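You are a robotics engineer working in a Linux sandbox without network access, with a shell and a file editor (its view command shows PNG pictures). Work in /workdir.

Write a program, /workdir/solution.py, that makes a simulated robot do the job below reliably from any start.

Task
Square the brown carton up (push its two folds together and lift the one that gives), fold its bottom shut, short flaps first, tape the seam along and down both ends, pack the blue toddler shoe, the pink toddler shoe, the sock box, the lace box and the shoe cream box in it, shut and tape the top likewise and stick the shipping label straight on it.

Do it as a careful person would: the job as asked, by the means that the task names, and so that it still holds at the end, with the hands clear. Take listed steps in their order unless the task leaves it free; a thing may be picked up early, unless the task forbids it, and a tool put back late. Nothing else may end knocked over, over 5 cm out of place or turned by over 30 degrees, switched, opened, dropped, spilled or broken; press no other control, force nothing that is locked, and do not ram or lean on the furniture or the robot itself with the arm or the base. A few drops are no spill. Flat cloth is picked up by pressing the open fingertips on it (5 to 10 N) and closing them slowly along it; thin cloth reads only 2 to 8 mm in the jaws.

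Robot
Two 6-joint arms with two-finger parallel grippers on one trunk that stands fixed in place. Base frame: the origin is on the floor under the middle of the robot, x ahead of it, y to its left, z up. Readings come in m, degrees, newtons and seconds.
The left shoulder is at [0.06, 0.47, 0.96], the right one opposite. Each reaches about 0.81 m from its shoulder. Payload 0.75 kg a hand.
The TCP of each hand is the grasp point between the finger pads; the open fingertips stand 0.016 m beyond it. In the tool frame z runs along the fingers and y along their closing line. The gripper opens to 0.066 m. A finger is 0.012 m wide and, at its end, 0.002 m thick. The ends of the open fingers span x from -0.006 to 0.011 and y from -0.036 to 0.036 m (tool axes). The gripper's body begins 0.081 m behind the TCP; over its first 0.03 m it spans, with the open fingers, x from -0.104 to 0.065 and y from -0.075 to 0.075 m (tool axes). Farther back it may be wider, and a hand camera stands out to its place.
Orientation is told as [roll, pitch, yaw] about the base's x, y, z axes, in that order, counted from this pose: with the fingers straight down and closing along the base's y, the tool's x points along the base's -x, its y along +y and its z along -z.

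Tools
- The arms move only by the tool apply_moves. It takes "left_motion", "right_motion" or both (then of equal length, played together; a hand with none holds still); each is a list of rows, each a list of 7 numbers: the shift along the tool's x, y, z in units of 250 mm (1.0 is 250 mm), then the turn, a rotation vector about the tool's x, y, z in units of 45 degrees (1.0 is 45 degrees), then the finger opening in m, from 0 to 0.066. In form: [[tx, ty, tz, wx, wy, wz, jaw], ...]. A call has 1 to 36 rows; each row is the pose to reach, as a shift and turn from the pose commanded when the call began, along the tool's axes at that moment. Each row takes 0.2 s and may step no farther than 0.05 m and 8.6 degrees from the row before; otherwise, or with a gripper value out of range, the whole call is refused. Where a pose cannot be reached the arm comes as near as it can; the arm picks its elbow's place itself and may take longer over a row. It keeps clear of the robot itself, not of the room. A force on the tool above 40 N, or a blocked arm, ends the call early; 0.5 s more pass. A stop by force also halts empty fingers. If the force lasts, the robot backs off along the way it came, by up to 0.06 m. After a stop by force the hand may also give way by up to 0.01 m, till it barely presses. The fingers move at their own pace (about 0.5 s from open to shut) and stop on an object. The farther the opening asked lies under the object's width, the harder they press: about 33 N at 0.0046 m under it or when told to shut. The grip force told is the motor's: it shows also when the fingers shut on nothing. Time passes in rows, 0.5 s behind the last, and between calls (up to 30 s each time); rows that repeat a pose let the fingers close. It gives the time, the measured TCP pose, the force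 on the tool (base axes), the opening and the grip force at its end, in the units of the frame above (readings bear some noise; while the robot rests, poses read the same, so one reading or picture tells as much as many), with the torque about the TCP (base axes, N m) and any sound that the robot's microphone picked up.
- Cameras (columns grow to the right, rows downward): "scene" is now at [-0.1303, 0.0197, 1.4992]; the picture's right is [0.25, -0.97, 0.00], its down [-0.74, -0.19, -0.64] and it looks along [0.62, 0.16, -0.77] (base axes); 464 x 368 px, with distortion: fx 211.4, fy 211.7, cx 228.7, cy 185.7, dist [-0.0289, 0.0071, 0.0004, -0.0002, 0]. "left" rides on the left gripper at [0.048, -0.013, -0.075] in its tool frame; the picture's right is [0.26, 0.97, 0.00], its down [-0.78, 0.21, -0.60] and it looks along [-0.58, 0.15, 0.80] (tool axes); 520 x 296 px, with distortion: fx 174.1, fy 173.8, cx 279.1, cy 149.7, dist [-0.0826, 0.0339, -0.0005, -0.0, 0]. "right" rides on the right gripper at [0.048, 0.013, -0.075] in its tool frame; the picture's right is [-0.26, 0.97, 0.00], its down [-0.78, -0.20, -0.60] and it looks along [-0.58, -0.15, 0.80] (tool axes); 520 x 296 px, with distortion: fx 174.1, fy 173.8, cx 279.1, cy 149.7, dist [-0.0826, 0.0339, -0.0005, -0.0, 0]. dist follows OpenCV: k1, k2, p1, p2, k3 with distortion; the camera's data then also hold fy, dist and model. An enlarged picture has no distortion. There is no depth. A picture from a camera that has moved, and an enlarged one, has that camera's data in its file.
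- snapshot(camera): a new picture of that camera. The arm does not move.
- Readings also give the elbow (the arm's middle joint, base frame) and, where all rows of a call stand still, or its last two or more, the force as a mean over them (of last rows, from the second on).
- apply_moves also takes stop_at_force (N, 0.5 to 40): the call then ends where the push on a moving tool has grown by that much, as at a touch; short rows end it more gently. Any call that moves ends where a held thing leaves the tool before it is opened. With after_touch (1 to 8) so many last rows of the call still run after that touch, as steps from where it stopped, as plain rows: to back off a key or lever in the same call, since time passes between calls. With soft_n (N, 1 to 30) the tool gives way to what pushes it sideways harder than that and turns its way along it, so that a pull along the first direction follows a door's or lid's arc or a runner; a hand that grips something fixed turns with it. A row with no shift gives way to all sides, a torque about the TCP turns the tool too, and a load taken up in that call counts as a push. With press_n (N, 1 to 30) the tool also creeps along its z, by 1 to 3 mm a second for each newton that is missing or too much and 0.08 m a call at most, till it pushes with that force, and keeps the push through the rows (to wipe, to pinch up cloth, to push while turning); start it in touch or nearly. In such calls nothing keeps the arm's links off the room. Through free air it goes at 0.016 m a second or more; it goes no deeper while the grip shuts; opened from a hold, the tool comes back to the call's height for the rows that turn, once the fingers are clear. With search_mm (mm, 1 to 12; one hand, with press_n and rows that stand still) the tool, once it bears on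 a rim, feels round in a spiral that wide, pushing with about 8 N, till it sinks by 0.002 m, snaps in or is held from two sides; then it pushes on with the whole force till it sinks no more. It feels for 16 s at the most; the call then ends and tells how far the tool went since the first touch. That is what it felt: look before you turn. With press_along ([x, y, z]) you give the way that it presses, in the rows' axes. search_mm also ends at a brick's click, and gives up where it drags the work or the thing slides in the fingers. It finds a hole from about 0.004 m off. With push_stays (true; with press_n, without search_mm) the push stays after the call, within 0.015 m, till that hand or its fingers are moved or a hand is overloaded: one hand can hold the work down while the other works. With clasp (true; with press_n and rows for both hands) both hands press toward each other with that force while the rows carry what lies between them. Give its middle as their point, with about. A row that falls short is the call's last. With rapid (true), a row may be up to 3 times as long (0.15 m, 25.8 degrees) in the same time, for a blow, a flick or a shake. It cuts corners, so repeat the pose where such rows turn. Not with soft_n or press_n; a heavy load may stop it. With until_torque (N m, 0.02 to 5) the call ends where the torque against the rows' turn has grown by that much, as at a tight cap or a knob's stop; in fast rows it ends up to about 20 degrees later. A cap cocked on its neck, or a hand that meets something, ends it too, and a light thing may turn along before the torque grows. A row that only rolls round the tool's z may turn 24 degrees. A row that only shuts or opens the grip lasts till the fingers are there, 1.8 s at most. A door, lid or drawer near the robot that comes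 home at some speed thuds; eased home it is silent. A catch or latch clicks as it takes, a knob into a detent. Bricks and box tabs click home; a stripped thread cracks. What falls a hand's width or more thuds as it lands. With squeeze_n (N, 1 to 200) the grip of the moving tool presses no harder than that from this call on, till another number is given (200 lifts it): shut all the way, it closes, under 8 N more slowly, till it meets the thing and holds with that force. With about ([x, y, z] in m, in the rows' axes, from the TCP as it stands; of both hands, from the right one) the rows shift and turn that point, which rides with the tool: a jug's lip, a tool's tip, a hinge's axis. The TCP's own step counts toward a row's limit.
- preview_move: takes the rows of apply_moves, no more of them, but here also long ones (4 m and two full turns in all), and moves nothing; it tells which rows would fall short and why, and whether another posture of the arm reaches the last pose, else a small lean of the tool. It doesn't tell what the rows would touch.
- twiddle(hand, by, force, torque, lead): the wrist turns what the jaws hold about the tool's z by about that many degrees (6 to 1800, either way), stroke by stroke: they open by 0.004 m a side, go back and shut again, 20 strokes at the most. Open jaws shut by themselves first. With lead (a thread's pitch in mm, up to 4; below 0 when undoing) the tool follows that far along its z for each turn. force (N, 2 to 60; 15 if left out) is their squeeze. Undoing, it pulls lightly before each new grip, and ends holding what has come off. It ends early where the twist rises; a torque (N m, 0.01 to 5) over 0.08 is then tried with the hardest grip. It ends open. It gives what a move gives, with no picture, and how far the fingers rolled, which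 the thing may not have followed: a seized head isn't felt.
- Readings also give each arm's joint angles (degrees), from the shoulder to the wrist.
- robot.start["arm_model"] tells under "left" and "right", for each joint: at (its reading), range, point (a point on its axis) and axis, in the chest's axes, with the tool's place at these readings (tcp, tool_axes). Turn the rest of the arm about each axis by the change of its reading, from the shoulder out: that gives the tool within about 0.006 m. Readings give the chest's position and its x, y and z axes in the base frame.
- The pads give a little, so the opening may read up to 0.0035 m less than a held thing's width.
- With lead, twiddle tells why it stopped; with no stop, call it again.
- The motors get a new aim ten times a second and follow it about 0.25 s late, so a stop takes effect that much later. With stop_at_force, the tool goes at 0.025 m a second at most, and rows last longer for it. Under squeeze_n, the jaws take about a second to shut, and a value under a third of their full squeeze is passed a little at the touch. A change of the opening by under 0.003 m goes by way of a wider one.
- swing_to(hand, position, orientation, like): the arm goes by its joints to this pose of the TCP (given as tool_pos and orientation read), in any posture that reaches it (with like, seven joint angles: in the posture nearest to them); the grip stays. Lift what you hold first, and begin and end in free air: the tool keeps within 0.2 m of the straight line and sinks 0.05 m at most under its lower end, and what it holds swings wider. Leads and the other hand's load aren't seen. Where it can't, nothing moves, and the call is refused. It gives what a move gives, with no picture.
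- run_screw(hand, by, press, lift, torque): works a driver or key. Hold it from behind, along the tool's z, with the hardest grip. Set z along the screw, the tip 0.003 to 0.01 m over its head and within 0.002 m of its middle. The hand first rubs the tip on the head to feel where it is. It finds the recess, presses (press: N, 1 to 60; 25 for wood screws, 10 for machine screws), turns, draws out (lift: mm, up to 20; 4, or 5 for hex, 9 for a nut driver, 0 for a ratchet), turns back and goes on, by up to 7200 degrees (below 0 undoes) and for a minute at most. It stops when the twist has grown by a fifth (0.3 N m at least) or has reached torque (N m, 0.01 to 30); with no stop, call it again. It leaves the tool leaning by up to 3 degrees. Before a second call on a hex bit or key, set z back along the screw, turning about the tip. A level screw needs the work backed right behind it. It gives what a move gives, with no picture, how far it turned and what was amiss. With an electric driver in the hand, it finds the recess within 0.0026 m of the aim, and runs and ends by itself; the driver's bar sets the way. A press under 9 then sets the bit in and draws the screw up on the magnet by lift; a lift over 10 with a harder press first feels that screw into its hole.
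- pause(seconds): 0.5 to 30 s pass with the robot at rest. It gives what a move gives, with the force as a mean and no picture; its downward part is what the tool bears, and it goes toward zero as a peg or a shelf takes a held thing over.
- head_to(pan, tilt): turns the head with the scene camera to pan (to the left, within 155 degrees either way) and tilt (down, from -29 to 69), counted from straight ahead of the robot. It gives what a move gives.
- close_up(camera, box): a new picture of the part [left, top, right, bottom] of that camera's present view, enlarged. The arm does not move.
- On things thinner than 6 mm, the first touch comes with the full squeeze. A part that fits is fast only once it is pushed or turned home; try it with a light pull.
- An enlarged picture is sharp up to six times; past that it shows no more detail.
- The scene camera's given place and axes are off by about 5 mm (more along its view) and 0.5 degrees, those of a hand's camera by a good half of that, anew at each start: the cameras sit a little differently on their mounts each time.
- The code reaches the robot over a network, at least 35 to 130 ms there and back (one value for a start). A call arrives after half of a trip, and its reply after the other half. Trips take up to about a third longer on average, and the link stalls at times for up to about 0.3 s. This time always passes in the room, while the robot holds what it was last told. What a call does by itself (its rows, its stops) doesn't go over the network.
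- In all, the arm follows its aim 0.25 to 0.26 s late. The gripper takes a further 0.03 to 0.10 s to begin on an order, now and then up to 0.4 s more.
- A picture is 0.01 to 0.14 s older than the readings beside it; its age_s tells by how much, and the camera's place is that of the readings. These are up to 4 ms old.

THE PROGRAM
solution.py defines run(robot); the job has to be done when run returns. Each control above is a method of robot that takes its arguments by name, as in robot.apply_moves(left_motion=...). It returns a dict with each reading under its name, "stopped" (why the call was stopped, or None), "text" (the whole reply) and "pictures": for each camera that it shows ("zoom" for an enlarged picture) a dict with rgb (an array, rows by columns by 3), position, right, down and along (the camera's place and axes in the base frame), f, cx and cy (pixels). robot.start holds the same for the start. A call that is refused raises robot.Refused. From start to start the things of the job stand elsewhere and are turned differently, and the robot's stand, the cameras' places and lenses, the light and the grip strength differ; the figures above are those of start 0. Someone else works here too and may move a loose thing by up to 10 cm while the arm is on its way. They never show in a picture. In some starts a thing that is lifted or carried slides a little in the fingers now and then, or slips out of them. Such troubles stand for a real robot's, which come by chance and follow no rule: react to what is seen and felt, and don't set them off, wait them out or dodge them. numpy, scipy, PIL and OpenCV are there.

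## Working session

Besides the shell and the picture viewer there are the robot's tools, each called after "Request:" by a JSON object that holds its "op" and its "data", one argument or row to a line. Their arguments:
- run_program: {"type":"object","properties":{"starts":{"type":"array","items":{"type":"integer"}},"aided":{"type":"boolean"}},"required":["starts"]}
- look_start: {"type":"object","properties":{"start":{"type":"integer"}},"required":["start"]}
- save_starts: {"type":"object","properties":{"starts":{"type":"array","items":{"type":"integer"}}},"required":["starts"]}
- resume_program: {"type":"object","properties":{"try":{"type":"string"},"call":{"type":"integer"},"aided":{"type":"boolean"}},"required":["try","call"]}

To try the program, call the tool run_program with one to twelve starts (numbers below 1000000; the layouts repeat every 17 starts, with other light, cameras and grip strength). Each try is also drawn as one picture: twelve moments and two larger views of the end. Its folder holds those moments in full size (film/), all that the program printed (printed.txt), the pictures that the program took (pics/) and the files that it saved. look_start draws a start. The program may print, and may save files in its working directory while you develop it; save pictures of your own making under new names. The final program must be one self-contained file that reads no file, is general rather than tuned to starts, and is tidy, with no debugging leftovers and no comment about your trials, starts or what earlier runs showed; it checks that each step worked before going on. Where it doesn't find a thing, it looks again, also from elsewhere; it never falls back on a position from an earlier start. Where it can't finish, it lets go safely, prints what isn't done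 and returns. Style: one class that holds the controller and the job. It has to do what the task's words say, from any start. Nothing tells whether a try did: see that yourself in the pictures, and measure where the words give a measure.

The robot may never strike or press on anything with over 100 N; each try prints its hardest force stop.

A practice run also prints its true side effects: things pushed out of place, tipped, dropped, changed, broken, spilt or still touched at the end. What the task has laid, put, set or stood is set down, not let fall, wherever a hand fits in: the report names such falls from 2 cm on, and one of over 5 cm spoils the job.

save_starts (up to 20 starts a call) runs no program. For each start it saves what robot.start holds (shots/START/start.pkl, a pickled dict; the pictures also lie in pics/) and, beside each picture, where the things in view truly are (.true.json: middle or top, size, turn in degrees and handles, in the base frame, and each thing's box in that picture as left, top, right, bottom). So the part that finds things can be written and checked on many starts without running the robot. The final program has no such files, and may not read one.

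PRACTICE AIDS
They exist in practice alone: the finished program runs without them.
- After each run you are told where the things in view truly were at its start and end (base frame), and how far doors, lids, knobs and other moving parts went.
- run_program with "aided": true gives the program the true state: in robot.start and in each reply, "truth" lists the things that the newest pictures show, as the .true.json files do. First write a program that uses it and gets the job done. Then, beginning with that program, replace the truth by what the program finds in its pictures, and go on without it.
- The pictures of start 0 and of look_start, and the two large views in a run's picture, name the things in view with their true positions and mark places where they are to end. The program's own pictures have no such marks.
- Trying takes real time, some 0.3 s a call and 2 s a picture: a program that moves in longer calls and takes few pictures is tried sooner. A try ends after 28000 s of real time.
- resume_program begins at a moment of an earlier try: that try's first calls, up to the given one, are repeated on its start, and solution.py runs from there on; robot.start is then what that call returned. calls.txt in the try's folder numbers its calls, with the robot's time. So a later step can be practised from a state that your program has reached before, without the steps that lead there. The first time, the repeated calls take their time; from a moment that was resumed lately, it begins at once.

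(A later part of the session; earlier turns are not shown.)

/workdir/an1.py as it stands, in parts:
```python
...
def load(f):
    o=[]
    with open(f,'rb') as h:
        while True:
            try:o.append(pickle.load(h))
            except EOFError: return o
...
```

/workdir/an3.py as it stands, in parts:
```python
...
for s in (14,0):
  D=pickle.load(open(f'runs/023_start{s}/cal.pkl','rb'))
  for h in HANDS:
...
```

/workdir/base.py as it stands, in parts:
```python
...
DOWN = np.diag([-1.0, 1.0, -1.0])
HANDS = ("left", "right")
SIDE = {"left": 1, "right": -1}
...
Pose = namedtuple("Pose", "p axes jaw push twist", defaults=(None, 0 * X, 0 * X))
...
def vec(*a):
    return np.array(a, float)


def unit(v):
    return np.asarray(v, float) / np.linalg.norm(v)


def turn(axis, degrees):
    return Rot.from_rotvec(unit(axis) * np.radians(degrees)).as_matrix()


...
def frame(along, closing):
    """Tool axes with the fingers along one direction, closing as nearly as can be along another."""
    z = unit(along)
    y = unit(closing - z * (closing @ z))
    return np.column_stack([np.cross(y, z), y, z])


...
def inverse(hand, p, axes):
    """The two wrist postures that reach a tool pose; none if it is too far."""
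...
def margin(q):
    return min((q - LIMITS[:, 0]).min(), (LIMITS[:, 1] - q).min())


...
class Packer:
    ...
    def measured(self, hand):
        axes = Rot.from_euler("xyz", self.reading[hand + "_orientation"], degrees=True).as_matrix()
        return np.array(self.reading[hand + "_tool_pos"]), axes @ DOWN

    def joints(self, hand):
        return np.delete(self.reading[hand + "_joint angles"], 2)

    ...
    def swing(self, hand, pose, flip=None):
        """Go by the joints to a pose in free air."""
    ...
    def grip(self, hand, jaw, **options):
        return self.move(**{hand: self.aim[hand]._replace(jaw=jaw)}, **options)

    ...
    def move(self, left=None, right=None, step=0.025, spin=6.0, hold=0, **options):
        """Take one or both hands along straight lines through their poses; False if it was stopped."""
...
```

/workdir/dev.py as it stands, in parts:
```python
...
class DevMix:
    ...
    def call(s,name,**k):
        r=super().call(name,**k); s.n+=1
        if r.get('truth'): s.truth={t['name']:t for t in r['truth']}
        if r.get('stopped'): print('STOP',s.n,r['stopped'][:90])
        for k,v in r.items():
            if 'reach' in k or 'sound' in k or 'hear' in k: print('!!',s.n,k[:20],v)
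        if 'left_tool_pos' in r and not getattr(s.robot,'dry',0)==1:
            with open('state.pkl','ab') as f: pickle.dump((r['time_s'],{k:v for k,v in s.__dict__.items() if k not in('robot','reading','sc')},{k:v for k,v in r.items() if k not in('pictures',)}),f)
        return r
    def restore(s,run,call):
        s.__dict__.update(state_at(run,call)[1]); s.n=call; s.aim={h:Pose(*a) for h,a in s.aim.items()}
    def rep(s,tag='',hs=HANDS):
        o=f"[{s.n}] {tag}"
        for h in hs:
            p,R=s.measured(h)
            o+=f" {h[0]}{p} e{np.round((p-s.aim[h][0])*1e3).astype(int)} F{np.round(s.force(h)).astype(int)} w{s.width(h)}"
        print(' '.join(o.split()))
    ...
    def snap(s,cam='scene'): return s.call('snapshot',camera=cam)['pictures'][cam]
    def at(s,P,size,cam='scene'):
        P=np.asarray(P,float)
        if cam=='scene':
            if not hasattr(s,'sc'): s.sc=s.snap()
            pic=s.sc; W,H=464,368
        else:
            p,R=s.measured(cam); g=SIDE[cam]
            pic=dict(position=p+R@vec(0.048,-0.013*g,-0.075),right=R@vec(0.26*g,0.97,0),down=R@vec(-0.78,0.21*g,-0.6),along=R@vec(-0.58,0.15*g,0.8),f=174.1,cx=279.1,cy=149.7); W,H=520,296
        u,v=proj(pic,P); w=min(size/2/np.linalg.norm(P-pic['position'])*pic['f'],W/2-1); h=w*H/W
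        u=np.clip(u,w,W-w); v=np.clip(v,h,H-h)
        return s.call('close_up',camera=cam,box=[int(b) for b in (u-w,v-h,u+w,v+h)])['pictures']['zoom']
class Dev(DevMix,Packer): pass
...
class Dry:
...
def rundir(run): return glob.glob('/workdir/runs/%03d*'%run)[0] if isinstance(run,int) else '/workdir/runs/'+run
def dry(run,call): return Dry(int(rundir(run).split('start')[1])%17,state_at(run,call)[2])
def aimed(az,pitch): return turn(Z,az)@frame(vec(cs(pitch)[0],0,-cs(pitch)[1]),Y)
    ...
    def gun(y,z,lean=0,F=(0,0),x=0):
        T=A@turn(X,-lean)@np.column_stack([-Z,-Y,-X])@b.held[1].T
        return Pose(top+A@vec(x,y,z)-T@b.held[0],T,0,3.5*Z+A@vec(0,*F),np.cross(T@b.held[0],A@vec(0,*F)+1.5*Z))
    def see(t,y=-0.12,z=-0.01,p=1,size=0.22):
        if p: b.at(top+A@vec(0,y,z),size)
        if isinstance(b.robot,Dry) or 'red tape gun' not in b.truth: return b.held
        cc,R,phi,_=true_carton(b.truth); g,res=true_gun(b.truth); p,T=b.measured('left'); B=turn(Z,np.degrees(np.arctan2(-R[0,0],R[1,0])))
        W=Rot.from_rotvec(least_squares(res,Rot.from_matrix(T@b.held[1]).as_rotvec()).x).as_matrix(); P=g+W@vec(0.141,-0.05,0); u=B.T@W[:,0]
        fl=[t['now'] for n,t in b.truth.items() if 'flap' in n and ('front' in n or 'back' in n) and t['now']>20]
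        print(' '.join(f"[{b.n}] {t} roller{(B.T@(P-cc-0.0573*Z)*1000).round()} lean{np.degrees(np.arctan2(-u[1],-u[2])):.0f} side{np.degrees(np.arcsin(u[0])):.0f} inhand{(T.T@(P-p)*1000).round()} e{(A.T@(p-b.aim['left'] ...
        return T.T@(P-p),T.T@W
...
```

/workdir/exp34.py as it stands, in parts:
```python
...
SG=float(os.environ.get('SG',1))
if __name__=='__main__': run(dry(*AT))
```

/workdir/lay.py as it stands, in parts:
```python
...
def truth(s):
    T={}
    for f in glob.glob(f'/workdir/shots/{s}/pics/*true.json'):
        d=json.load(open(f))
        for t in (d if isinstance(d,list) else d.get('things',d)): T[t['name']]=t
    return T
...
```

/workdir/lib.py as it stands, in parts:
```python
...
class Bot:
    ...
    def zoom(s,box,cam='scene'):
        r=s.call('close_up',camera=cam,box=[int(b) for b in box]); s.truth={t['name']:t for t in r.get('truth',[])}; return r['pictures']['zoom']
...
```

```bash
cd /workdir && python3 mont.py - 3 420 'g:pics/*zoom.png'
```

```text
/workdir/runs/037_start14 4 (672, 1260, 3)
```

View /workdir/pics/a.png

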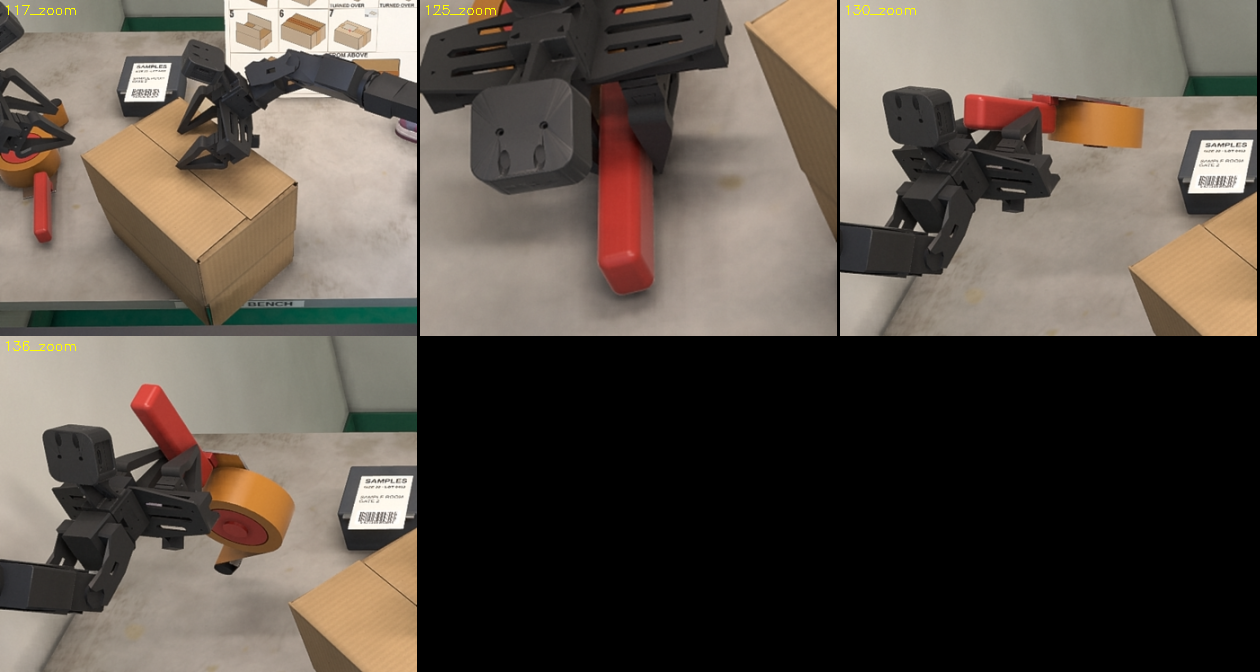

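```bash
cd /workdir
cat > solution.py <<'E'
import sys
sys.path.insert(0,'/workdir')
from dev import *
AT=26,88
def run(robot):
    b=Dev(robot); b.restore(*AT)
    c,A=b.see('',0); top=c+0.0573*Z; gun,see=b.gunkit(c,A)
    GRIP=vec(-0.04,-0.018,-0.009); K=turn(Y,-30)@turn(Z,180)@DOWN; T=turn(Z,10)@K
    H=vec(0.474,0.409,0.769)+turn(Z,10)@GRIP
    b.swing('left',Pose(H+0.2*Z,T,0.045),flip=False)
    b.move(left=Pose(H-0.05*T[:,2],T)); b.snap('left'); b.move(left=Pose(H,T),step=0.01); b.grip('left',0); b.rep('grip',['left']); b.at(H,0.25)
    b.held=(K.T@(vec(0.141,-0.05,0)-GRIP),K.T); print(b.held[0]); b.tg('grip')
    P=vec(0.42,0.39,1.1); W=3.5*Z; V=turn(Z,10)@turn(Y,30)@K
    b.move(left=[Pose(H+0.1*Z,T,0,W),Pose(H+0.22*Z,V,0,W),Pose(P,V,0,W)]); b.tg('lift')
    b.move(left=[Pose(P,turn(Z,80)@V,0,W),gun(0.2,0.05,30)]); b.held=see('up',y=0.15,z=0.1,size=0.5)
    b.move(left=[gun(0,0.04,0),gun(-0.17,0.04,-35)]); b.held=see('over',size=0.5)
    L=-45
    b.move(left=gun(-0.165,-0.055,L)); b.held=see('pre',p=0); print(b.joints('left').round())
    b.move(left=gun(-0.141,-0.055,L),step=0.005); see('touch',p=0)
    z=-0.055
    for F in (3,5,7,9):
        b.move(left=gun(-0.141,z,L,F=(F,0)),step=0.005); z+=0.012
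        b.move(left=gun(-0.141,z,L,F=(F,0)),step=0.005); see(F,p=F>8)
if __name__=='__main__': run(dry(*AT))
E
python3 solution.py 2>&1| tail -4
```

```text
  swing l [  20   -6  122  -23   39 -135]
[94] grip l[0.435 0.383 0.756] e[-3 -1 -4] F[ 0 0 -2] w0.0
[0.161 0.032 0.083]
[100.  41.  65. -72.  73.  53.]
```

Request:
{"op": "resume_program", "data": {
  "try": "026_start14",
  "call": 88,
  "aided": true
}}

```text
start 14: the program ran to its end; ended at 180 s after 24 calls; force stops 1, the hardest at 40 N; side effects: pk carton back bottom is still touched; pk carton front bottom is still touched; picture: runs/038_start14/film.png
truly, at the start (base frame, m): blue toddler shoe middle [0.444, -0.457, 0.781], turned 1.0 degrees; brown carton inside top [0.405, 0.13, 0.828], turned -90.0 degrees; pink toddler shoe middle [0.594, -0.331, 0.781], turned -108.0 degrees; sock box middle [0.459, -0.301, 0.756], turned 68.0 degrees; lace box middle [0.327, -0.352, 0.752], turned -81.0 degrees; shoe cream box middle [0.485, -0.392, 0.757], turned -89.0 degrees; shipping label middle [0.685, 0.235, 0.815], turned -90.0 degrees; brown carton back bottom flap middle [0.356, -0.04, 0.752], turned to 0.0 degrees (shut 90.0, open 0.0); brown carton front bottom flap middle [0.356, 0.13, 0.742], turned to 0.0 degrees (shut 90.0, open 0.0); brown carton right wall middle [0.455, -0.08, 0.745], turned to 2.0 degrees (shut 90.0, open 0.0); brown carton right bottom flap middle [0.36, -0.08, 0.745], turned to -0.0 degrees (shut 90.0, open 0.0); brown carton left bottom flap middle [0.36, 0.17, 0.749], turned to 0.0 degrees (shut 90.0, open 0.0); brown carton back wall middle [0.455, -0.04, 0.752], turned to 178.0 degrees (shut 90.0, open 0.0); brown carton left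 wall middle [0.455, 0.17, 0.749], turned to 2.0 degrees (shut 90.0, open 0.0); brown carton back top flap middle [0.554, -0.04, 0.752], turned to 0.0 degrees (shut 90.0, open 0.0); brown carton front top flap middle [0.554, 0.13, 0.742], turned to 0.0 degrees (shut 90.0, open 0.0)
truly, at the end (base frame, m): brown carton middle [0.297, 0.174, 0.881], turned -134.0 degrees; blue toddler shoe middle [0.444, -0.457, 0.781], turned 1.0 degrees; brown carton inside top [0.359, 0.114, 0.931], turned -134.0 degrees; pink toddler shoe middle [0.594, -0.331, 0.781], turned -108.0 degrees; sock box middle [0.459, -0.301, 0.756], turned 68.0 degrees; lace box middle [0.327, -0.352, 0.752], turned -81.0 degrees; shoe cream box middle [0.485, -0.392, 0.757], turned -89.0 degrees; shipping label middle [0.685, 0.235, 0.815], turned -90.0 degrees; brown carton back bottom flap middle [0.387, 0.078, 0.945], turned to 79.6 degrees (shut 90.0, open 0.0); brown carton left bottom flap middle [0.414, 0.173, 0.933], turned to 90.0 degrees (shut 90.0, open 0.0); brown carton front bottom flap middle [0.328, 0.144, 0.942], turned to 83.0 degrees (shut 90.0, open 0.0); brown carton back wall middle [0.417, 0.049, 0.881], turned to 92.3 degrees (shut 90.0, open 0.0); brown carton right bottom flap middle [0.3, 0.05, 0.933], turned to 90.0 degrees (shut 90.0, open 0.0); brown carton left wall middle [0.446, 0.202, 0.881], turned to 87.7 degrees (shut 90.0, open 0.0); brown carton right wall middle [0.269, 0.02, 0.881], turned to 87.7 degrees (shut 90.0, open 0.0); brown carton back top flap middle [0.418, 0.048, 0.783], turned to -1.1 degrees (shut 90.0, open 0.0)
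truly, parts that move: brown carton back bottom flap turns from 90 (shut) to 0 (open) degrees: 0 at the start, 0 to 90.3 on the way, 79.6 at the end; brown carton front bottom flap turns from 90 (shut) to 0 (open) degrees: 0 at the start, 0 to 89.9 on the way, 83 at the end; brown carton right wall turns from 90 (shut) to 0 (open) degrees: 2 at the start, 2 to 87.7 on the way, 87.7 at the end; brown carton right bottom flap turns from 90 (shut) to 0 (open) degrees: -0 at the start, -0 to 90 on the way, 90 at the end; brown carton left bottom flap turns from 90 (shut) to 0 (open) degrees: 0 at the start, 0 to 90 on the way, 90 at the end; brown carton back wall turns from 90 (shut) to 0 (open) degrees: 178 at the start, 92.3 to 178 on the way, 92.3 at the end; brown carton left wall turns from 90 (shut) to 0 (open) degrees: 2 at the start, 2 to 87.7 on the way, 87.7 at the end; brown carton back top flap turns from 90 (shut) to 0 (open) degrees: 0 at the start, -1.1 to 0 on the way, -1.1 at the end
[88] l[0.355 0.268 1.029] e[-2 0 -1] F[ 0 -1 -3] w0.0655 r[0.388 0.116 0.956] e[1 0 7] F[ 2 2 12] w0.0659
[88]  c[0.357 0.112 0.881] yaw-44 ax[ 0.  0. -1.] bbf=90 bw=92 fbf=90 lbf=90 lw=88 rbf=90 rw=88
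STOP 93 stopped in row 5 (left hand): the force on the tool passed its limit at 40 N (the readings
[94] grip l[0.463 0.374 0.799] e[4 0 4] F[-4 1 3] w0.0
[0.161 0.032 0.083]
[96] grip roller[0.684 0.482 0.769] u[0.83 0.56 0. ] w[-0. 0. 1.] inhand[177. -71. 158.] [ 47. -14. -150.] fit0
[100.  41.  66. -74.  73.  53.]
```

```bash
cd /workdir && python3 mont.py - 3 400 'g:pics/*zoom.png'
```

```text
/workdir/runs/038_start14 5 (640, 1200, 3)
```

View /workdir/pics/a.png

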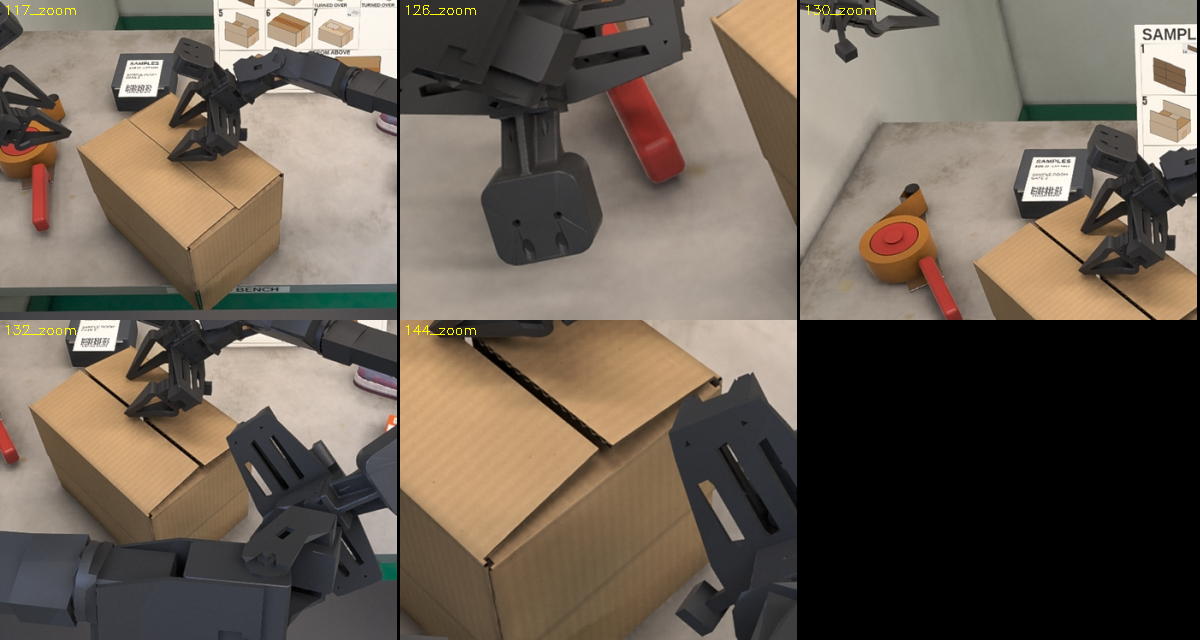

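```bash
cd /workdir && cp solution.py exp38.py && cat > solution.py <<'E'
import sys
sys.path.insert(0,'/workdir')
from dev import *
def run(robot):
    b=Dev(robot); cam=vec(*robot.start['pictures']['scene']['position'])
    P=vec(0.38,0.05,1.15); v=unit(P-cam); ims=[]
    for k,jaw in ((0,0.0),(1,0.03)):
        T=frame(np.cross(v,Z),v)
        if k: T=T@turn(Z,90 if (T@turn(Z,90))[:,0]@v>0 else -90)
        b.swing('left',Pose(P+0.06*T[:,2],T,jaw)) if not k else b.move(left=Pose(P+0.06*T[:,2],T,jaw))
        pic=b.at(P,0.3); p,R=b.measured('left'); s=2.0
        zz,xx=np.meshgrid(np.arange(-220*s,40*s)/s/1000,np.arange(-115*s,85*s)/s/1000)
        W=p+zz[...,None]*R[:,2]+xx[...,None]*R[:,k]-pic['position']; d=W@pic['along']
        im=cv2.remap(pic['rgb'][...,::-1].copy(),(pic['cx']+pic['f']*(W@pic['right'])/d).astype('f'),(pic['cy']+pic['f']*(W@pic['down'])/d).astype('f'),1)
        im=(255*(im/255.)**0.6).astype('u1')
        for z in range(-220,40,20):
            cv2.putText(im,str(z),(int((z+220)*s)-10,10),0,0.3,(0,0,255))
            for x in range(-100,85,20): cv2.circle(im,(int((z+220)*s),int((x+115)*s)),2 if x==z==0 else 1,(0,255,255),-1); cv2.putText(im,str(x),(0,int((x+115)*s)),0,0.3,(0,0,255))
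        ims.append(im)
    cv2.imwrite('/workdir/pics/a.png',np.hstack(ims))
if __name__=='__main__': run(Dry())
E
python3 solution.py 2>&1| tail -4
```

```text
  swing l [ 42  13  93 -71 -44 100]
```

Request:
{"op": "run_program", "data": {
  "starts": [14],
  "aided": true
}}

```text
start 14: the program ran to its end; ended at 9 s after 6 calls; force stops 0; side effects: none; picture: runs/039_start14/film.png
truly, at the start (base frame, m): blue toddler shoe middle [0.444, -0.457, 0.781], turned 1.0 degrees; brown carton inside top [0.405, 0.13, 0.828], turned -90.0 degrees; pink toddler shoe middle [0.594, -0.331, 0.781], turned -108.0 degrees; sock box middle [0.459, -0.301, 0.756], turned 68.0 degrees; lace box middle [0.327, -0.352, 0.752], turned -81.0 degrees; shoe cream box middle [0.485, -0.392, 0.757], turned -89.0 degrees; shipping label middle [0.685, 0.235, 0.815], turned -90.0 degrees; brown carton back bottom flap middle [0.356, -0.04, 0.752], turned to 0.0 degrees (shut 90.0, open 0.0); brown carton front bottom flap middle [0.356, 0.13, 0.742], turned to 0.0 degrees (shut 90.0, open 0.0); brown carton right wall middle [0.455, -0.08, 0.745], turned to 2.0 degrees (shut 90.0, open 0.0); brown carton right bottom flap middle [0.36, -0.08, 0.745], turned to -0.0 degrees (shut 90.0, open 0.0); brown carton left bottom flap middle [0.36, 0.17, 0.749], turned to 0.0 degrees (shut 90.0, open 0.0); brown carton back wall middle [0.455, -0.04, 0.752], turned to 178.0 degrees (shut 90.0, open 0.0); brown carton left wall middle [0.455, 0.17, 0.749], turned to 2.0 degrees (shut 90.0, open 0.0); brown carton back top flap middle [0.554, -0.04, 0.752], turned to 0.0 degrees (shut 90.0, open 0.0); brown carton front top flap middle [0.554, 0.13, 0.742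], turned to 0.0 degrees (shut 90.0, open 0.0)
truly, at the end (base frame, m): blue toddler shoe middle [0.444, -0.457, 0.781], turned 1.0 degrees; brown carton inside top [0.405, 0.13, 0.828], turned -90.0 degrees; pink toddler shoe middle [0.594, -0.331, 0.781], turned -108.0 degrees; sock box middle [0.459, -0.301, 0.756], turned 68.0 degrees; lace box middle [0.327, -0.352, 0.752], turned -81.0 degrees; shoe cream box middle [0.485, -0.392, 0.757], turned -89.0 degrees; shipping label middle [0.685, 0.235, 0.815], turned -90.0 degrees; brown carton right wall middle [0.455, -0.08, 0.745], turned to 2.0 degrees (shut 90.0, open 0.0); brown carton right bottom flap middle [0.36, -0.08, 0.745], turned to -0.0 degrees (shut 90.0, open 0.0); brown carton back wall middle [0.455, -0.04, 0.752], turned to 178.0 degrees (shut 90.0, open 0.0); brown carton back bottom flap middle [0.356, -0.04, 0.752], turned to 0.0 degrees (shut 90.0, open 0.0); brown carton back top flap middle [0.554, -0.04, 0.752], turned to 0.0 degrees (shut 90.0, open 0.0); brown carton front bottom flap middle [0.356, 0.13, 0.742], turned to 0.0 degrees (shut 90.0, open 0.0); brown carton left wall middle [0.455, 0.17, 0.749], turned to 2.0 degrees (shut 90.0, open 0.0); brown carton left bottom flap middle [0.36, 0.17, 0.749], turned to 0.0 degrees (shut 90.0, open 0.0); brown carton front top flap middle [0.554, 0.13, 0.742], turned to 0.0 degrees (shut 90.0, open 0.0)
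truly, parts that move: brown carton back bottom flap turns from 90 (shut) to 0 (open) degrees: 0 at the start, 0 to 0 on the way, 0 at the end; brown carton front bottom flap turns from 90 (shut) to 0 (open) degrees: 0 at the start, 0 to 0 on the way, 0 at the end; brown carton right wall turns from 90 (shut) to 0 (open) degrees: 2 at the start, 2 to 2 on the way, 2 at the end; brown carton right bottom flap turns from 90 (shut) to 0 (open) degrees: -0 at the start, -0 to -0 on the way, -0 at the end; brown carton left bottom flap turns from 90 (shut) to 0 (open) degrees: 0 at the start, 0 to 0 on the way, 0 at the end; brown carton back wall turns from 90 (shut) to 0 (open) degrees: 178 at the start, 178 to 178 on the way, 178 at the end; brown carton left wall turns from 90 (shut) to 0 (open) degrees: 2 at the start, 2 to 2 on the way, 2 at the end; brown carton back top flap turns from 90 (shut) to 0 (open) degrees: 0 at the start, 0 to 0 on the way, 0 at the end
```

View /workdir/pics/a.png

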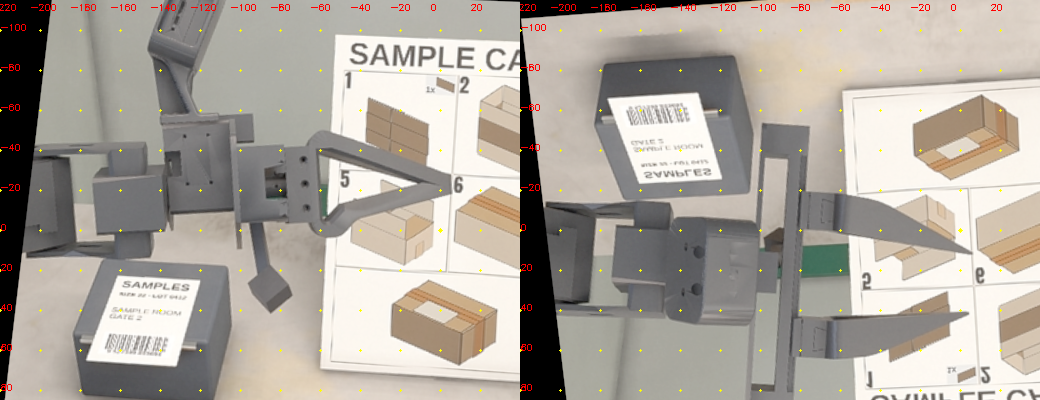

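```bash
cd /workdir
cat lib.py | head -40; cat runs/039*/pics/*zoom.json | head -c 700; python3 -c "
import pickle,cv2,glob
d=pickle.load(open('/workdir/shots/14/start.pkl','rb')); print(d.keys()); print({k:v for k,v in d['pictures']['left'].items() if k!='rgb'})
for f in glob.glob('/workdir/runs/034*/pics/*zoom.png'): print(cv2.imread(f).shape)
"
cat > solution.py <<'E'
import sys
sys.path.insert(0,'/workdir')
from dev import *
def run(robot):
    b=Dev(robot); D=[]
    for h,g in SIDE.items(): b.swing(h,Pose(vec(0.2,0.42*g,1.1),aimed(-10*g,85)),flip=False)
    S=[b.snap()]+[b.at(vec(0.45,y,0.74),0.62) for y in (0.45,0.05,-0.35)]; T=b.truth
    for x,y,z,az,pitch,roll in ((0.4,0.4,1.0,0,70,0),(0.4,0.4,1.0,0,90,100),(0.4,0.3,1.0,0,90,-100),(0.55,0.3,0.98,-20,55,0),(0.45,0.15,0.98,-60,40,0),(0.35,0.15,1.02,0,60,0),(0.35,0.15,1.0,-100,55,0),(0.36,0.2,1.1,-45,90,0),(0.35,0.3,0.98,-30,90,150),(0.4,0.3,1.0,0,90,-100),(0.4,0.4,1.0,0,70,0)):
        b.move(**{h:Pose(vec(x,y*g,z),aimed(az*g,pitch)@turn(Z,roll*g)) for h,g in SIDE.items()},spin=8,step=0.04) if abs(roll)<1 and 0 else [b.swing(h,Pose(vec(x,y*g,z),aimed(az*g,pitch)@turn(Z,roll*g)),flip=False) for h,g in SIDE.items()]
        for h in HANDS: D.append((h,b.joints(h),b.measured(h),b.sense[h],b.snap(h)))
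    pickle.dump((S,T,D),open('cal.pkl','wb'))
if __name__=='__main__': run(Dry())
E
python3 solution.py 2>&1| grep ' l '; rm cal.pkl
```

```text
import numpy as np, time, cv2, pickle, os
from scipy.spatial.transform import Rotation as Rot, Slerp
np.set_printoptions(precision=3,suppress=True,linewidth=160)
R0=np.diag([-1.,1,-1])
def V(*a): return np.array(a,float)
def unit(v): v=np.asarray(v,float); return v/np.linalg.norm(v)
def rot(axis,deg): return Rot.from_rotvec(unit(axis)*np.radians(deg)).as_matrix()
X,Y,Z=np.eye(3)
def rpy2R(o): return Rot.from_euler('xyz',o,degrees=True).as_matrix()@R0
def R2rpy(R): return Rot.from_matrix(R@R0.T).as_euler('xyz',degrees=True)
def frame(z,y):
    z=unit(z); y=np.asarray(y,float); y=unit(y-z*(y@z)); return np.column_stack([np.cross(y,z),y,z])
def framex(z,x):
    z=unit(z); x=np.asarray(x,float); x=unit(x-z*(x@z)); return np.column_stack([x,np.cross(z,x),z])
class Bot:
    def __init__(s,robot):
        s.r=robot; s.last=robot.start; s.n=0
        s.cmd={h:[*s.meas(h),s.last[h+'_gripper_width']] for h in ('left','right')}
        for h in s.cmd: s.cmd[h][2]=min(0.066,max(0,s.cmd[h][2]))
    def meas(s,h): return np.array(s.last[h+'_tool_pos']),rpy2R(s.last[h+'_orientation'])
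    def call(s,name,**k):
        r=getattr(s.r,name)(**k); s.n+=1
        if 'left_tool_pos' in r: s.last=r
        return r
    def swing(s,h,p,R,**k):
        r=s.call('swing_to',hand=h,position=list(map(float,p)),orientation=list(map(float,R2rpy(R))),**k)
        s.cmd[h][:2]=[np.array(p,float),R]; return r
    def move(s,left=None,right=None,step=0.04,astep=8,hold=0,**k):
        W={h:(w if isinstance(w,list) else [w]) for h,w in (('left',left),('right',right)) if w is not None}
        n=max(len(w) for w in W.values())
        cur={h:list(s.cmd[h]) for h in W}; P={h:[] for h in W}
        for i in range(n):
            T={}; m=1
            for h in W:
                w=list(W[h][min(i,len(W[h])-1)]); w+= [None]*(3-len(w))
                T[h]=[c if x is None else x for x,c in zip(w,cur[h])]; T[h][0]=np.array(T[h][0],float)
                m=max(m,np.linalg.norm(T[h][0]-cur[h][0])/step,np.degrees(Rot.from_matrix(cur[h][1].T@T[h][1]).magnitude())/astep)
            m=int(np.ceil(m-1e-6))
            for h in W:
                rv=Rot.from_matrix(cur[h][1].T@T[h][1]).as_rotvec()
{"position": [-0.1237, -0.0009, 1.5055], "right": [-0.0113, -0.9999, 0.0], "down": [-0.7153, 0.0081, -0.6988], "along": [0.6988, -0.0079, -0.7153], "f": 949.8, "cx": 323.2, "cy": 365.5, "age_s": 0.039}{"position": [-0.1237, -0.0009, 1.5055], "right": [-0.0113, -0.9999, 0.0], "down": [-0.7153, 0.0081, -0.6988], "along": [0.6988, -0.0079, -0.7153], "f": 949.8, "cx": 323.2, "cy": 365.5, "age_s": 0.035}dict_keys(['stopped', 'text', 'time_s', 'left_tool_pos', 'left_orientation', 'left_wrist_force', 'left_wrist_torque', 'left_gripper_width', 'left_finger_force', 'left_joint angles', 'left_elbow', 'right_tool_pos', 'right_orientation', 'right_wrist_force', 'right_wrist_torque', 'right_gripper_width',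 'right_finger_force', 'right_joint angles', 'right_elbow', 'chest position', 'chest axes', 'head pan, tilt', 'pictures', 'arm_model'])
{'position': array([0.2391, 0.0376, 1.1366]), 'right': array([-0.2514,  0.9676,  0.0207]), 'down': array([0.7835, 0.1909, 0.5913]), 'along': array([ 0.5683,  0.1649, -0.8062]), 'f': 174.1, 'cx': 279.1, 'cy': 149.7, 'fy': 173.8, 'dist': array([-0.0826,  0.0339, -0.0005, -0.    ,  0.    ]), 'model': 'radial', 'age_s': 0.029}
(374, 464, 3)
(374, 464, 3)
(295, 520, 3)
  swing l [ 20 -42 117   0 100  10]
  swing l [ 14 -13 118  -5  55  16]
  swing l [ 11  -1 103   0  78 -88]
  swing l [ 26   4  95   0  79 126]
  swing l [18 11 97  1 36 -1]
  swing l [ 30   7 110  55  26 -72]
  swing l [ 59   3  98 -28  64  68]
  swing l [ 33   5 102  36  62 -80]
  swing l [ 41   9  70   0 100  -3]
  swing l [  30   -2  108    0   74 -149]
  swing l [ 26   4  95   0  79 126]
  swing l [ 14 -13 118  -5  55  16]
```

Request:
{"op": "run_program", "data": {
  "starts": [14],
  "aided": true
}}

```text
start 14: the program ran to its end; ended at 63 s after 51 calls; force stops 0; side effects: none; picture: runs/040_start14/film.png
truly, at the start (base frame, m): blue toddler shoe middle [0.444, -0.457, 0.781], turned 1.0 degrees; brown carton inside top [0.405, 0.13, 0.828], turned -90.0 degrees; pink toddler shoe middle [0.594, -0.331, 0.781], turned -108.0 degrees; sock box middle [0.459, -0.301, 0.756], turned 68.0 degrees; lace box middle [0.327, -0.352, 0.752], turned -81.0 degrees; shoe cream box middle [0.485, -0.392, 0.757], turned -89.0 degrees; shipping label middle [0.685, 0.235, 0.815], turned -90.0 degrees; brown carton back bottom flap middle [0.356, -0.04, 0.752], turned to 0.0 degrees (shut 90.0, open 0.0); brown carton front bottom flap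 middle [0.356, 0.13, 0.742], turned to 0.0 degrees (shut 90.0, open 0.0); brown carton right wall middle [0.455, -0.08, 0.745], turned to 2.0 degrees (shut 90.0, open 0.0); brown carton right bottom flap middle [0.36, -0.08, 0.745], turned to -0.0 degrees (shut 90.0, open 0.0); brown carton left bottom flap middle [0.36, 0.17, 0.749], turned to 0.0 degrees (shut 90.0, open 0.0); brown carton back wall middle [0.455, -0.04, 0.752], turned to 178.0 degrees (shut 90.0, open 0.0); brown carton left wall middle [0.455, 0.17, 0.749], turned to 2.0 degrees (shut 90.0, open 0.0); brown carton back top flap middle [0.554, -0.04, 0.752], turned to 0.0 degrees (shut 90.0, open 0.0); brown carton front top flap middle [0.554, 0.13, 0.742], turned to 0.0 degrees (shut 90.0, open 0.0)
truly, at the end (base frame, m): brown carton middle [0.455, 0.13, 0.742], turned -90.0 degrees; blue toddler shoe middle [0.444, -0.457, 0.781], turned 1.0 degrees; brown carton inside top [0.405, 0.13, 0.828], turned -90.0 degrees; pink toddler shoe middle [0.594, -0.331, 0.781], turned -108.0 degrees; sock box middle [0.459, -0.301, 0.756], turned 68.0 degrees; lace box middle [0.327, -0.352, 0.752], turned -81.0 degrees; shoe cream box middle [0.485, -0.392, 0.757], turned -89.0 degrees; shipping label middle [0.685, 0.235, 0.815], turned -90.0 degrees; red tape gun middle [0.474, 0.409, 0.769], turned 10.0 degrees; brown carton left bottom flap middle [0.36, 0.17, 0.749], turned to 0.0 degrees (shut 90.0, open 0.0); brown carton left wall middle [0.455, 0.17, 0.749], turned to 2.0 degrees (shut 90.0, open 0.0); brown carton left top flap middle [0.55, 0.17, 0.749], turned to 0.0 degrees (shut 90.0, open 0.0); brown carton front bottom flap middle [0.356, 0.13, 0.742], turned to 0.0 degrees (shut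 90.0, open 0.0); brown carton front top flap middle [0.554, 0.13, 0.742], turned to 0.0 degrees (shut 90.0, open 0.0); brown carton right wall middle [0.455, -0.08, 0.745], turned to 2.0 degrees (shut 90.0, open 0.0); label feeder middle [0.711, 0.235, 0.777], turned -90.0 degrees
truly, parts that move: brown carton back bottom flap turns from 90 (shut) to 0 (open) degrees: 0 at the start, 0 to 0 on the way, 0 at the end; brown carton front bottom flap turns from 90 (shut) to 0 (open) degrees: 0 at the start, 0 to 0 on the way, 0 at the end; brown carton right wall turns from 90 (shut) to 0 (open) degrees: 2 at the start, 2 to 2 on the way, 2 at the end; brown carton right bottom flap turns from 90 (shut) to 0 (open) degrees: -0 at the start, -0 to -0 on the way, -0 at the end; brown carton left bottom flap turns from 90 (shut) to 0 (open) degrees: 0 at the start, 0 to 0 on the way, 0 at the end; brown carton back wall turns from 90 (shut) to 0 (open) degrees: 178 at the start, 178 to 178 on the way, 178 at the end; brown carton left wall turns from 90 (shut) to 0 (open) degrees: 2 at the start, 2 to 2 on the way, 2 at the end; brown carton back top flap turns from 90 (shut) to 0 (open) degrees: 0 at the start, 0 to 0 on the way, 0 at the end
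```

```bash
cd /workdir && cat > vis.py <<'E'
from base import *


class View:
    """A picture and the camera that took it."""

    def __init__(self, picture):
        self.rgb = picture["rgb"]
        self.p = vec(*picture["position"])
        self.axes = Rot.from_matrix(np.column_stack([picture[k] for k in ("right", "down", "along")])).as_matrix()
        self.lens = vec([picture["f"], 0, picture["cx"]], [0, picture.get("fy", picture["f"]), picture["cy"]], Z)
        self.dist = vec(*picture.get("dist", [0] * 5))

    def project(self, points):
        local = (points - self.p) @ self.axes
        xy = local[..., :2] / np.maximum(local[..., 2:], 1e-3)
        r = np.minimum((xy ** 2).sum(-1, keepdims=True), 5)
        return xy * (1 + self.dist[0] * r + self.dist[1] * r * r) * np.diag(self.lens)[:2] + self.lens[:2, 2]

    def sample(self, points):
        uv = self.project(points).astype(np.float32)
        return cv2.remap(self.rgb.astype(np.float32), uv, None, cv2.INTER_LINEAR, borderValue=(np.nan,) * 3)
E
cat > t1.py <<'E'
from dev import *; from vis import *
S,T,D=pickle.load(open(rundir(40)+'/cal.pkl','rb'))
xx,yy=np.mgrid[0.85:0.15:-0.002,0.7:-0.6:-0.002]; G=np.dstack([xx,yy,0*xx+0.74])
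M=np.nanmean([View(s).sample(G) for s in S[1:]],0)
def bp(im):
    g=np.log(np.nan_to_num(im.mean(2),nan=1)+5); return np.clip(128+1500*(cv2.GaussianBlur(g,None,1.5)-cv2.GaussianBlur(g,None,8)),0,255)[...,None].repeat(3,2)
H=View(D[0][4]).sample(G)
cv2.imwrite('pics/a.png',np.nan_to_num(np.vstack([np.hstack([M,bp(M)]),np.hstack([H,bp(H)])]))[...,::-1].astype('u1'))
E
python3 t1.py
```

```text
(no output)
```

View /workdir/pics/a.png

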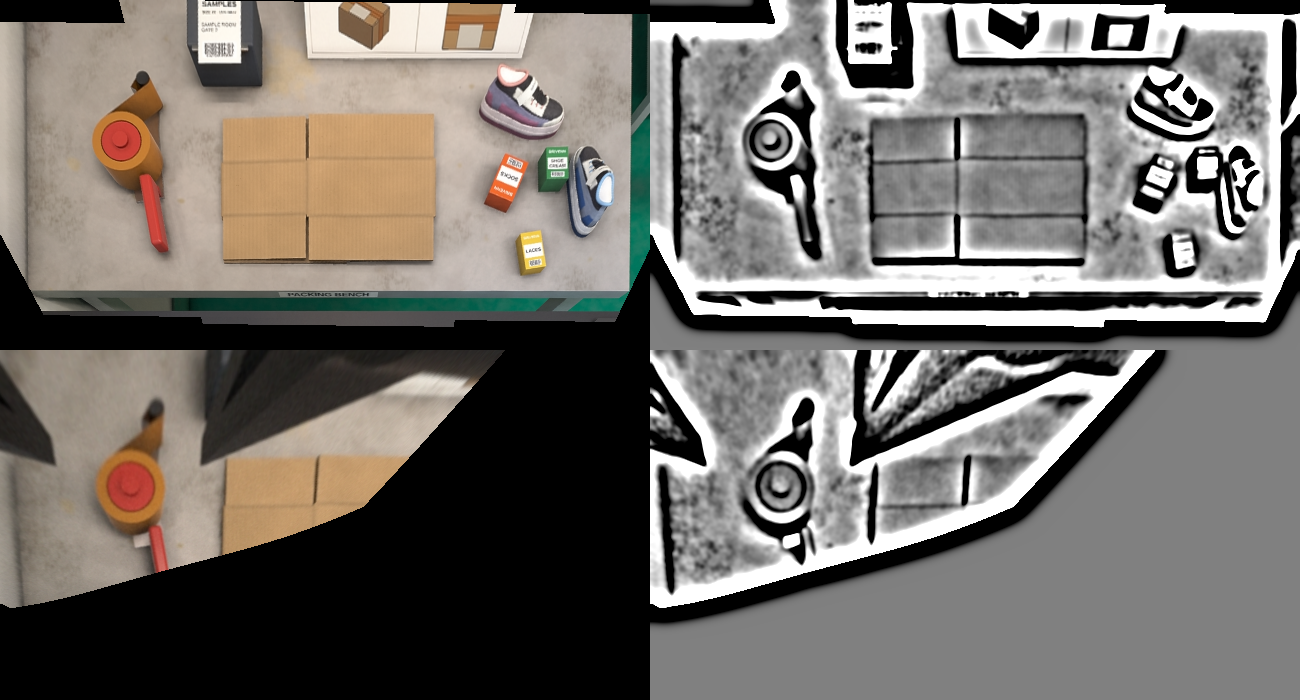

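```bash
cd /workdir && cat > t1.py <<'E'
from dev import *; from vis import *; from lay import truth
S,T,D=pickle.load(open(rundir(40)+'/cal.pkl','rb'))
ims=[cv2.resize(d[4]['rgb'],None,fx=.42,fy=.42,interpolation=cv2.INTER_AREA) for d in D[:18]]
cv2.imwrite('pics/a.png',np.vstack([np.hstack(ims[i:i+6]) for i in range(0,18,6)])[...,::-1])
for n,t in sorted(truth(14).items()):
    if 'carton' in n: print(n[13:],t.get('centre'),t.get('size'),t.get('foot_top_z'),t.get('pivot'))
print([round(truth(s).get('brown carton back wall',{}).get('now',0),1) for s in range(17)])
E
python3 t1.py
```

```text
back bottom flap [0.356, -0.04, 0.752] None None [0.399, -0.04, 0.752]
back top flap [0.554, -0.04, 0.752] None None [0.511, -0.04, 0.752]
back wall [0.455, -0.04, 0.752] None None [0.455, -0.165, 0.75]
front bottom flap [0.356, 0.13, 0.742] None None [0.399, 0.13, 0.742]
front top flap [0.554, 0.13, 0.742] None None [0.511, 0.13, 0.742]
inside None [0.238, 0.158] None None
left bottom flap [0.36, 0.17, 0.749] None None [0.403, 0.17, 0.749]
left wall [0.455, 0.17, 0.749] None None [0.455, 0.085, 0.75]
right bottom flap [0.36, -0.08, 0.745] None None [0.403, -0.08, 0.745]
right wall [0.455, -0.08, 0.745] None None [0.455, 0.005, 0.743]
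[178.0, 178.0, 178.0, 178.0, 178.0, 178.0, 178.0, 178.0, 178.0, 178.0, 178.0, 178.0, 178.0, 178.0, 178.0, 178.0, 178.0]
```

View /workdir/pics/a.png

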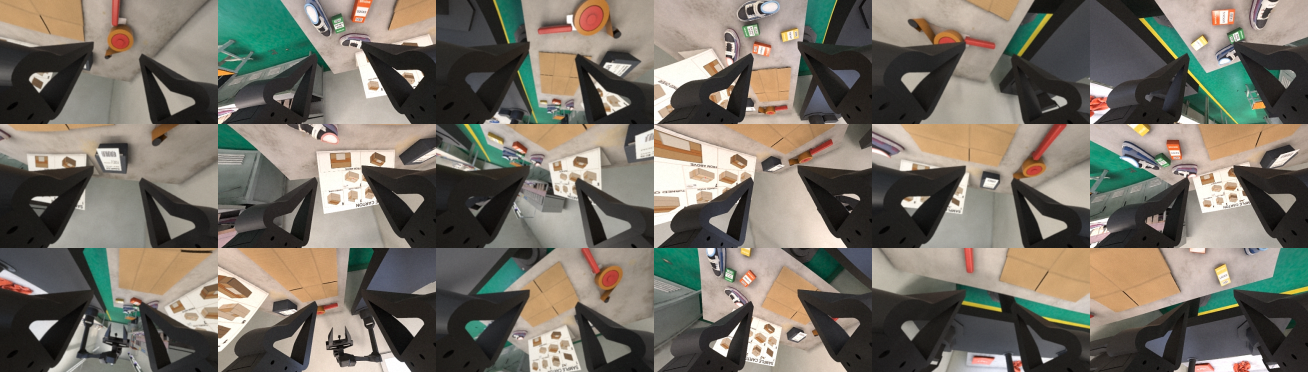

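```bash
cd /workdir && cat > solution.py <<'E'
import sys
sys.path.insert(0,'/workdir')
from dev import *
def run(robot):
    b=Dev(robot); D=[]; h='right'; rng=np.random.default_rng(1)
    P=vec(0.327,-0.352,0.758); T=aimed(9,90)
    b.swing('left',Pose(vec(0.2,0.42,1.1),aimed(-10,85)),flip=False)
    b.swing(h,Pose(P+0.2*Z,T),flip=False); b.move(right=Pose(P,T)); b.grip(h,0); b.move(right=Pose(P+0.25*Z,T)); b.at(P+0.25*Z,0.2); b.snap(h); b.rep()
    while len(D)<70:
        pose=Pose(rng.uniform((0.3,-0.5,0.9),(0.58,0.15,1.1)),aimed(rng.uniform(-20,110),rng.uniform(25,100))@turn(Z,rng.uniform(-130,130)))
        q=[q for q in inverse(h,pose.p,pose.axes) if margin(q)>8 and abs(q[3])<100]
        if not q or pose.p[0]-0.2*pose.axes[0,2]<0.2: continue
        try: b.swing(h,pose,flip=bool(q[0][4]<0))
        except robot.Refused: continue
        b.call('pause',seconds=0.5)
        D.append((b.joints(h),b.measured(h),b.sense[h],b.truth.get('lace box')))
    pickle.dump(D,open('cal.pkl','wb')); print(sum(d[3] is not None for d in D),D[0][3])
if __name__=='__main__': run(Dry())
E
python3 solution.py 2>&1| tail -1; rm cal.pkl
```

```text
0 None
```

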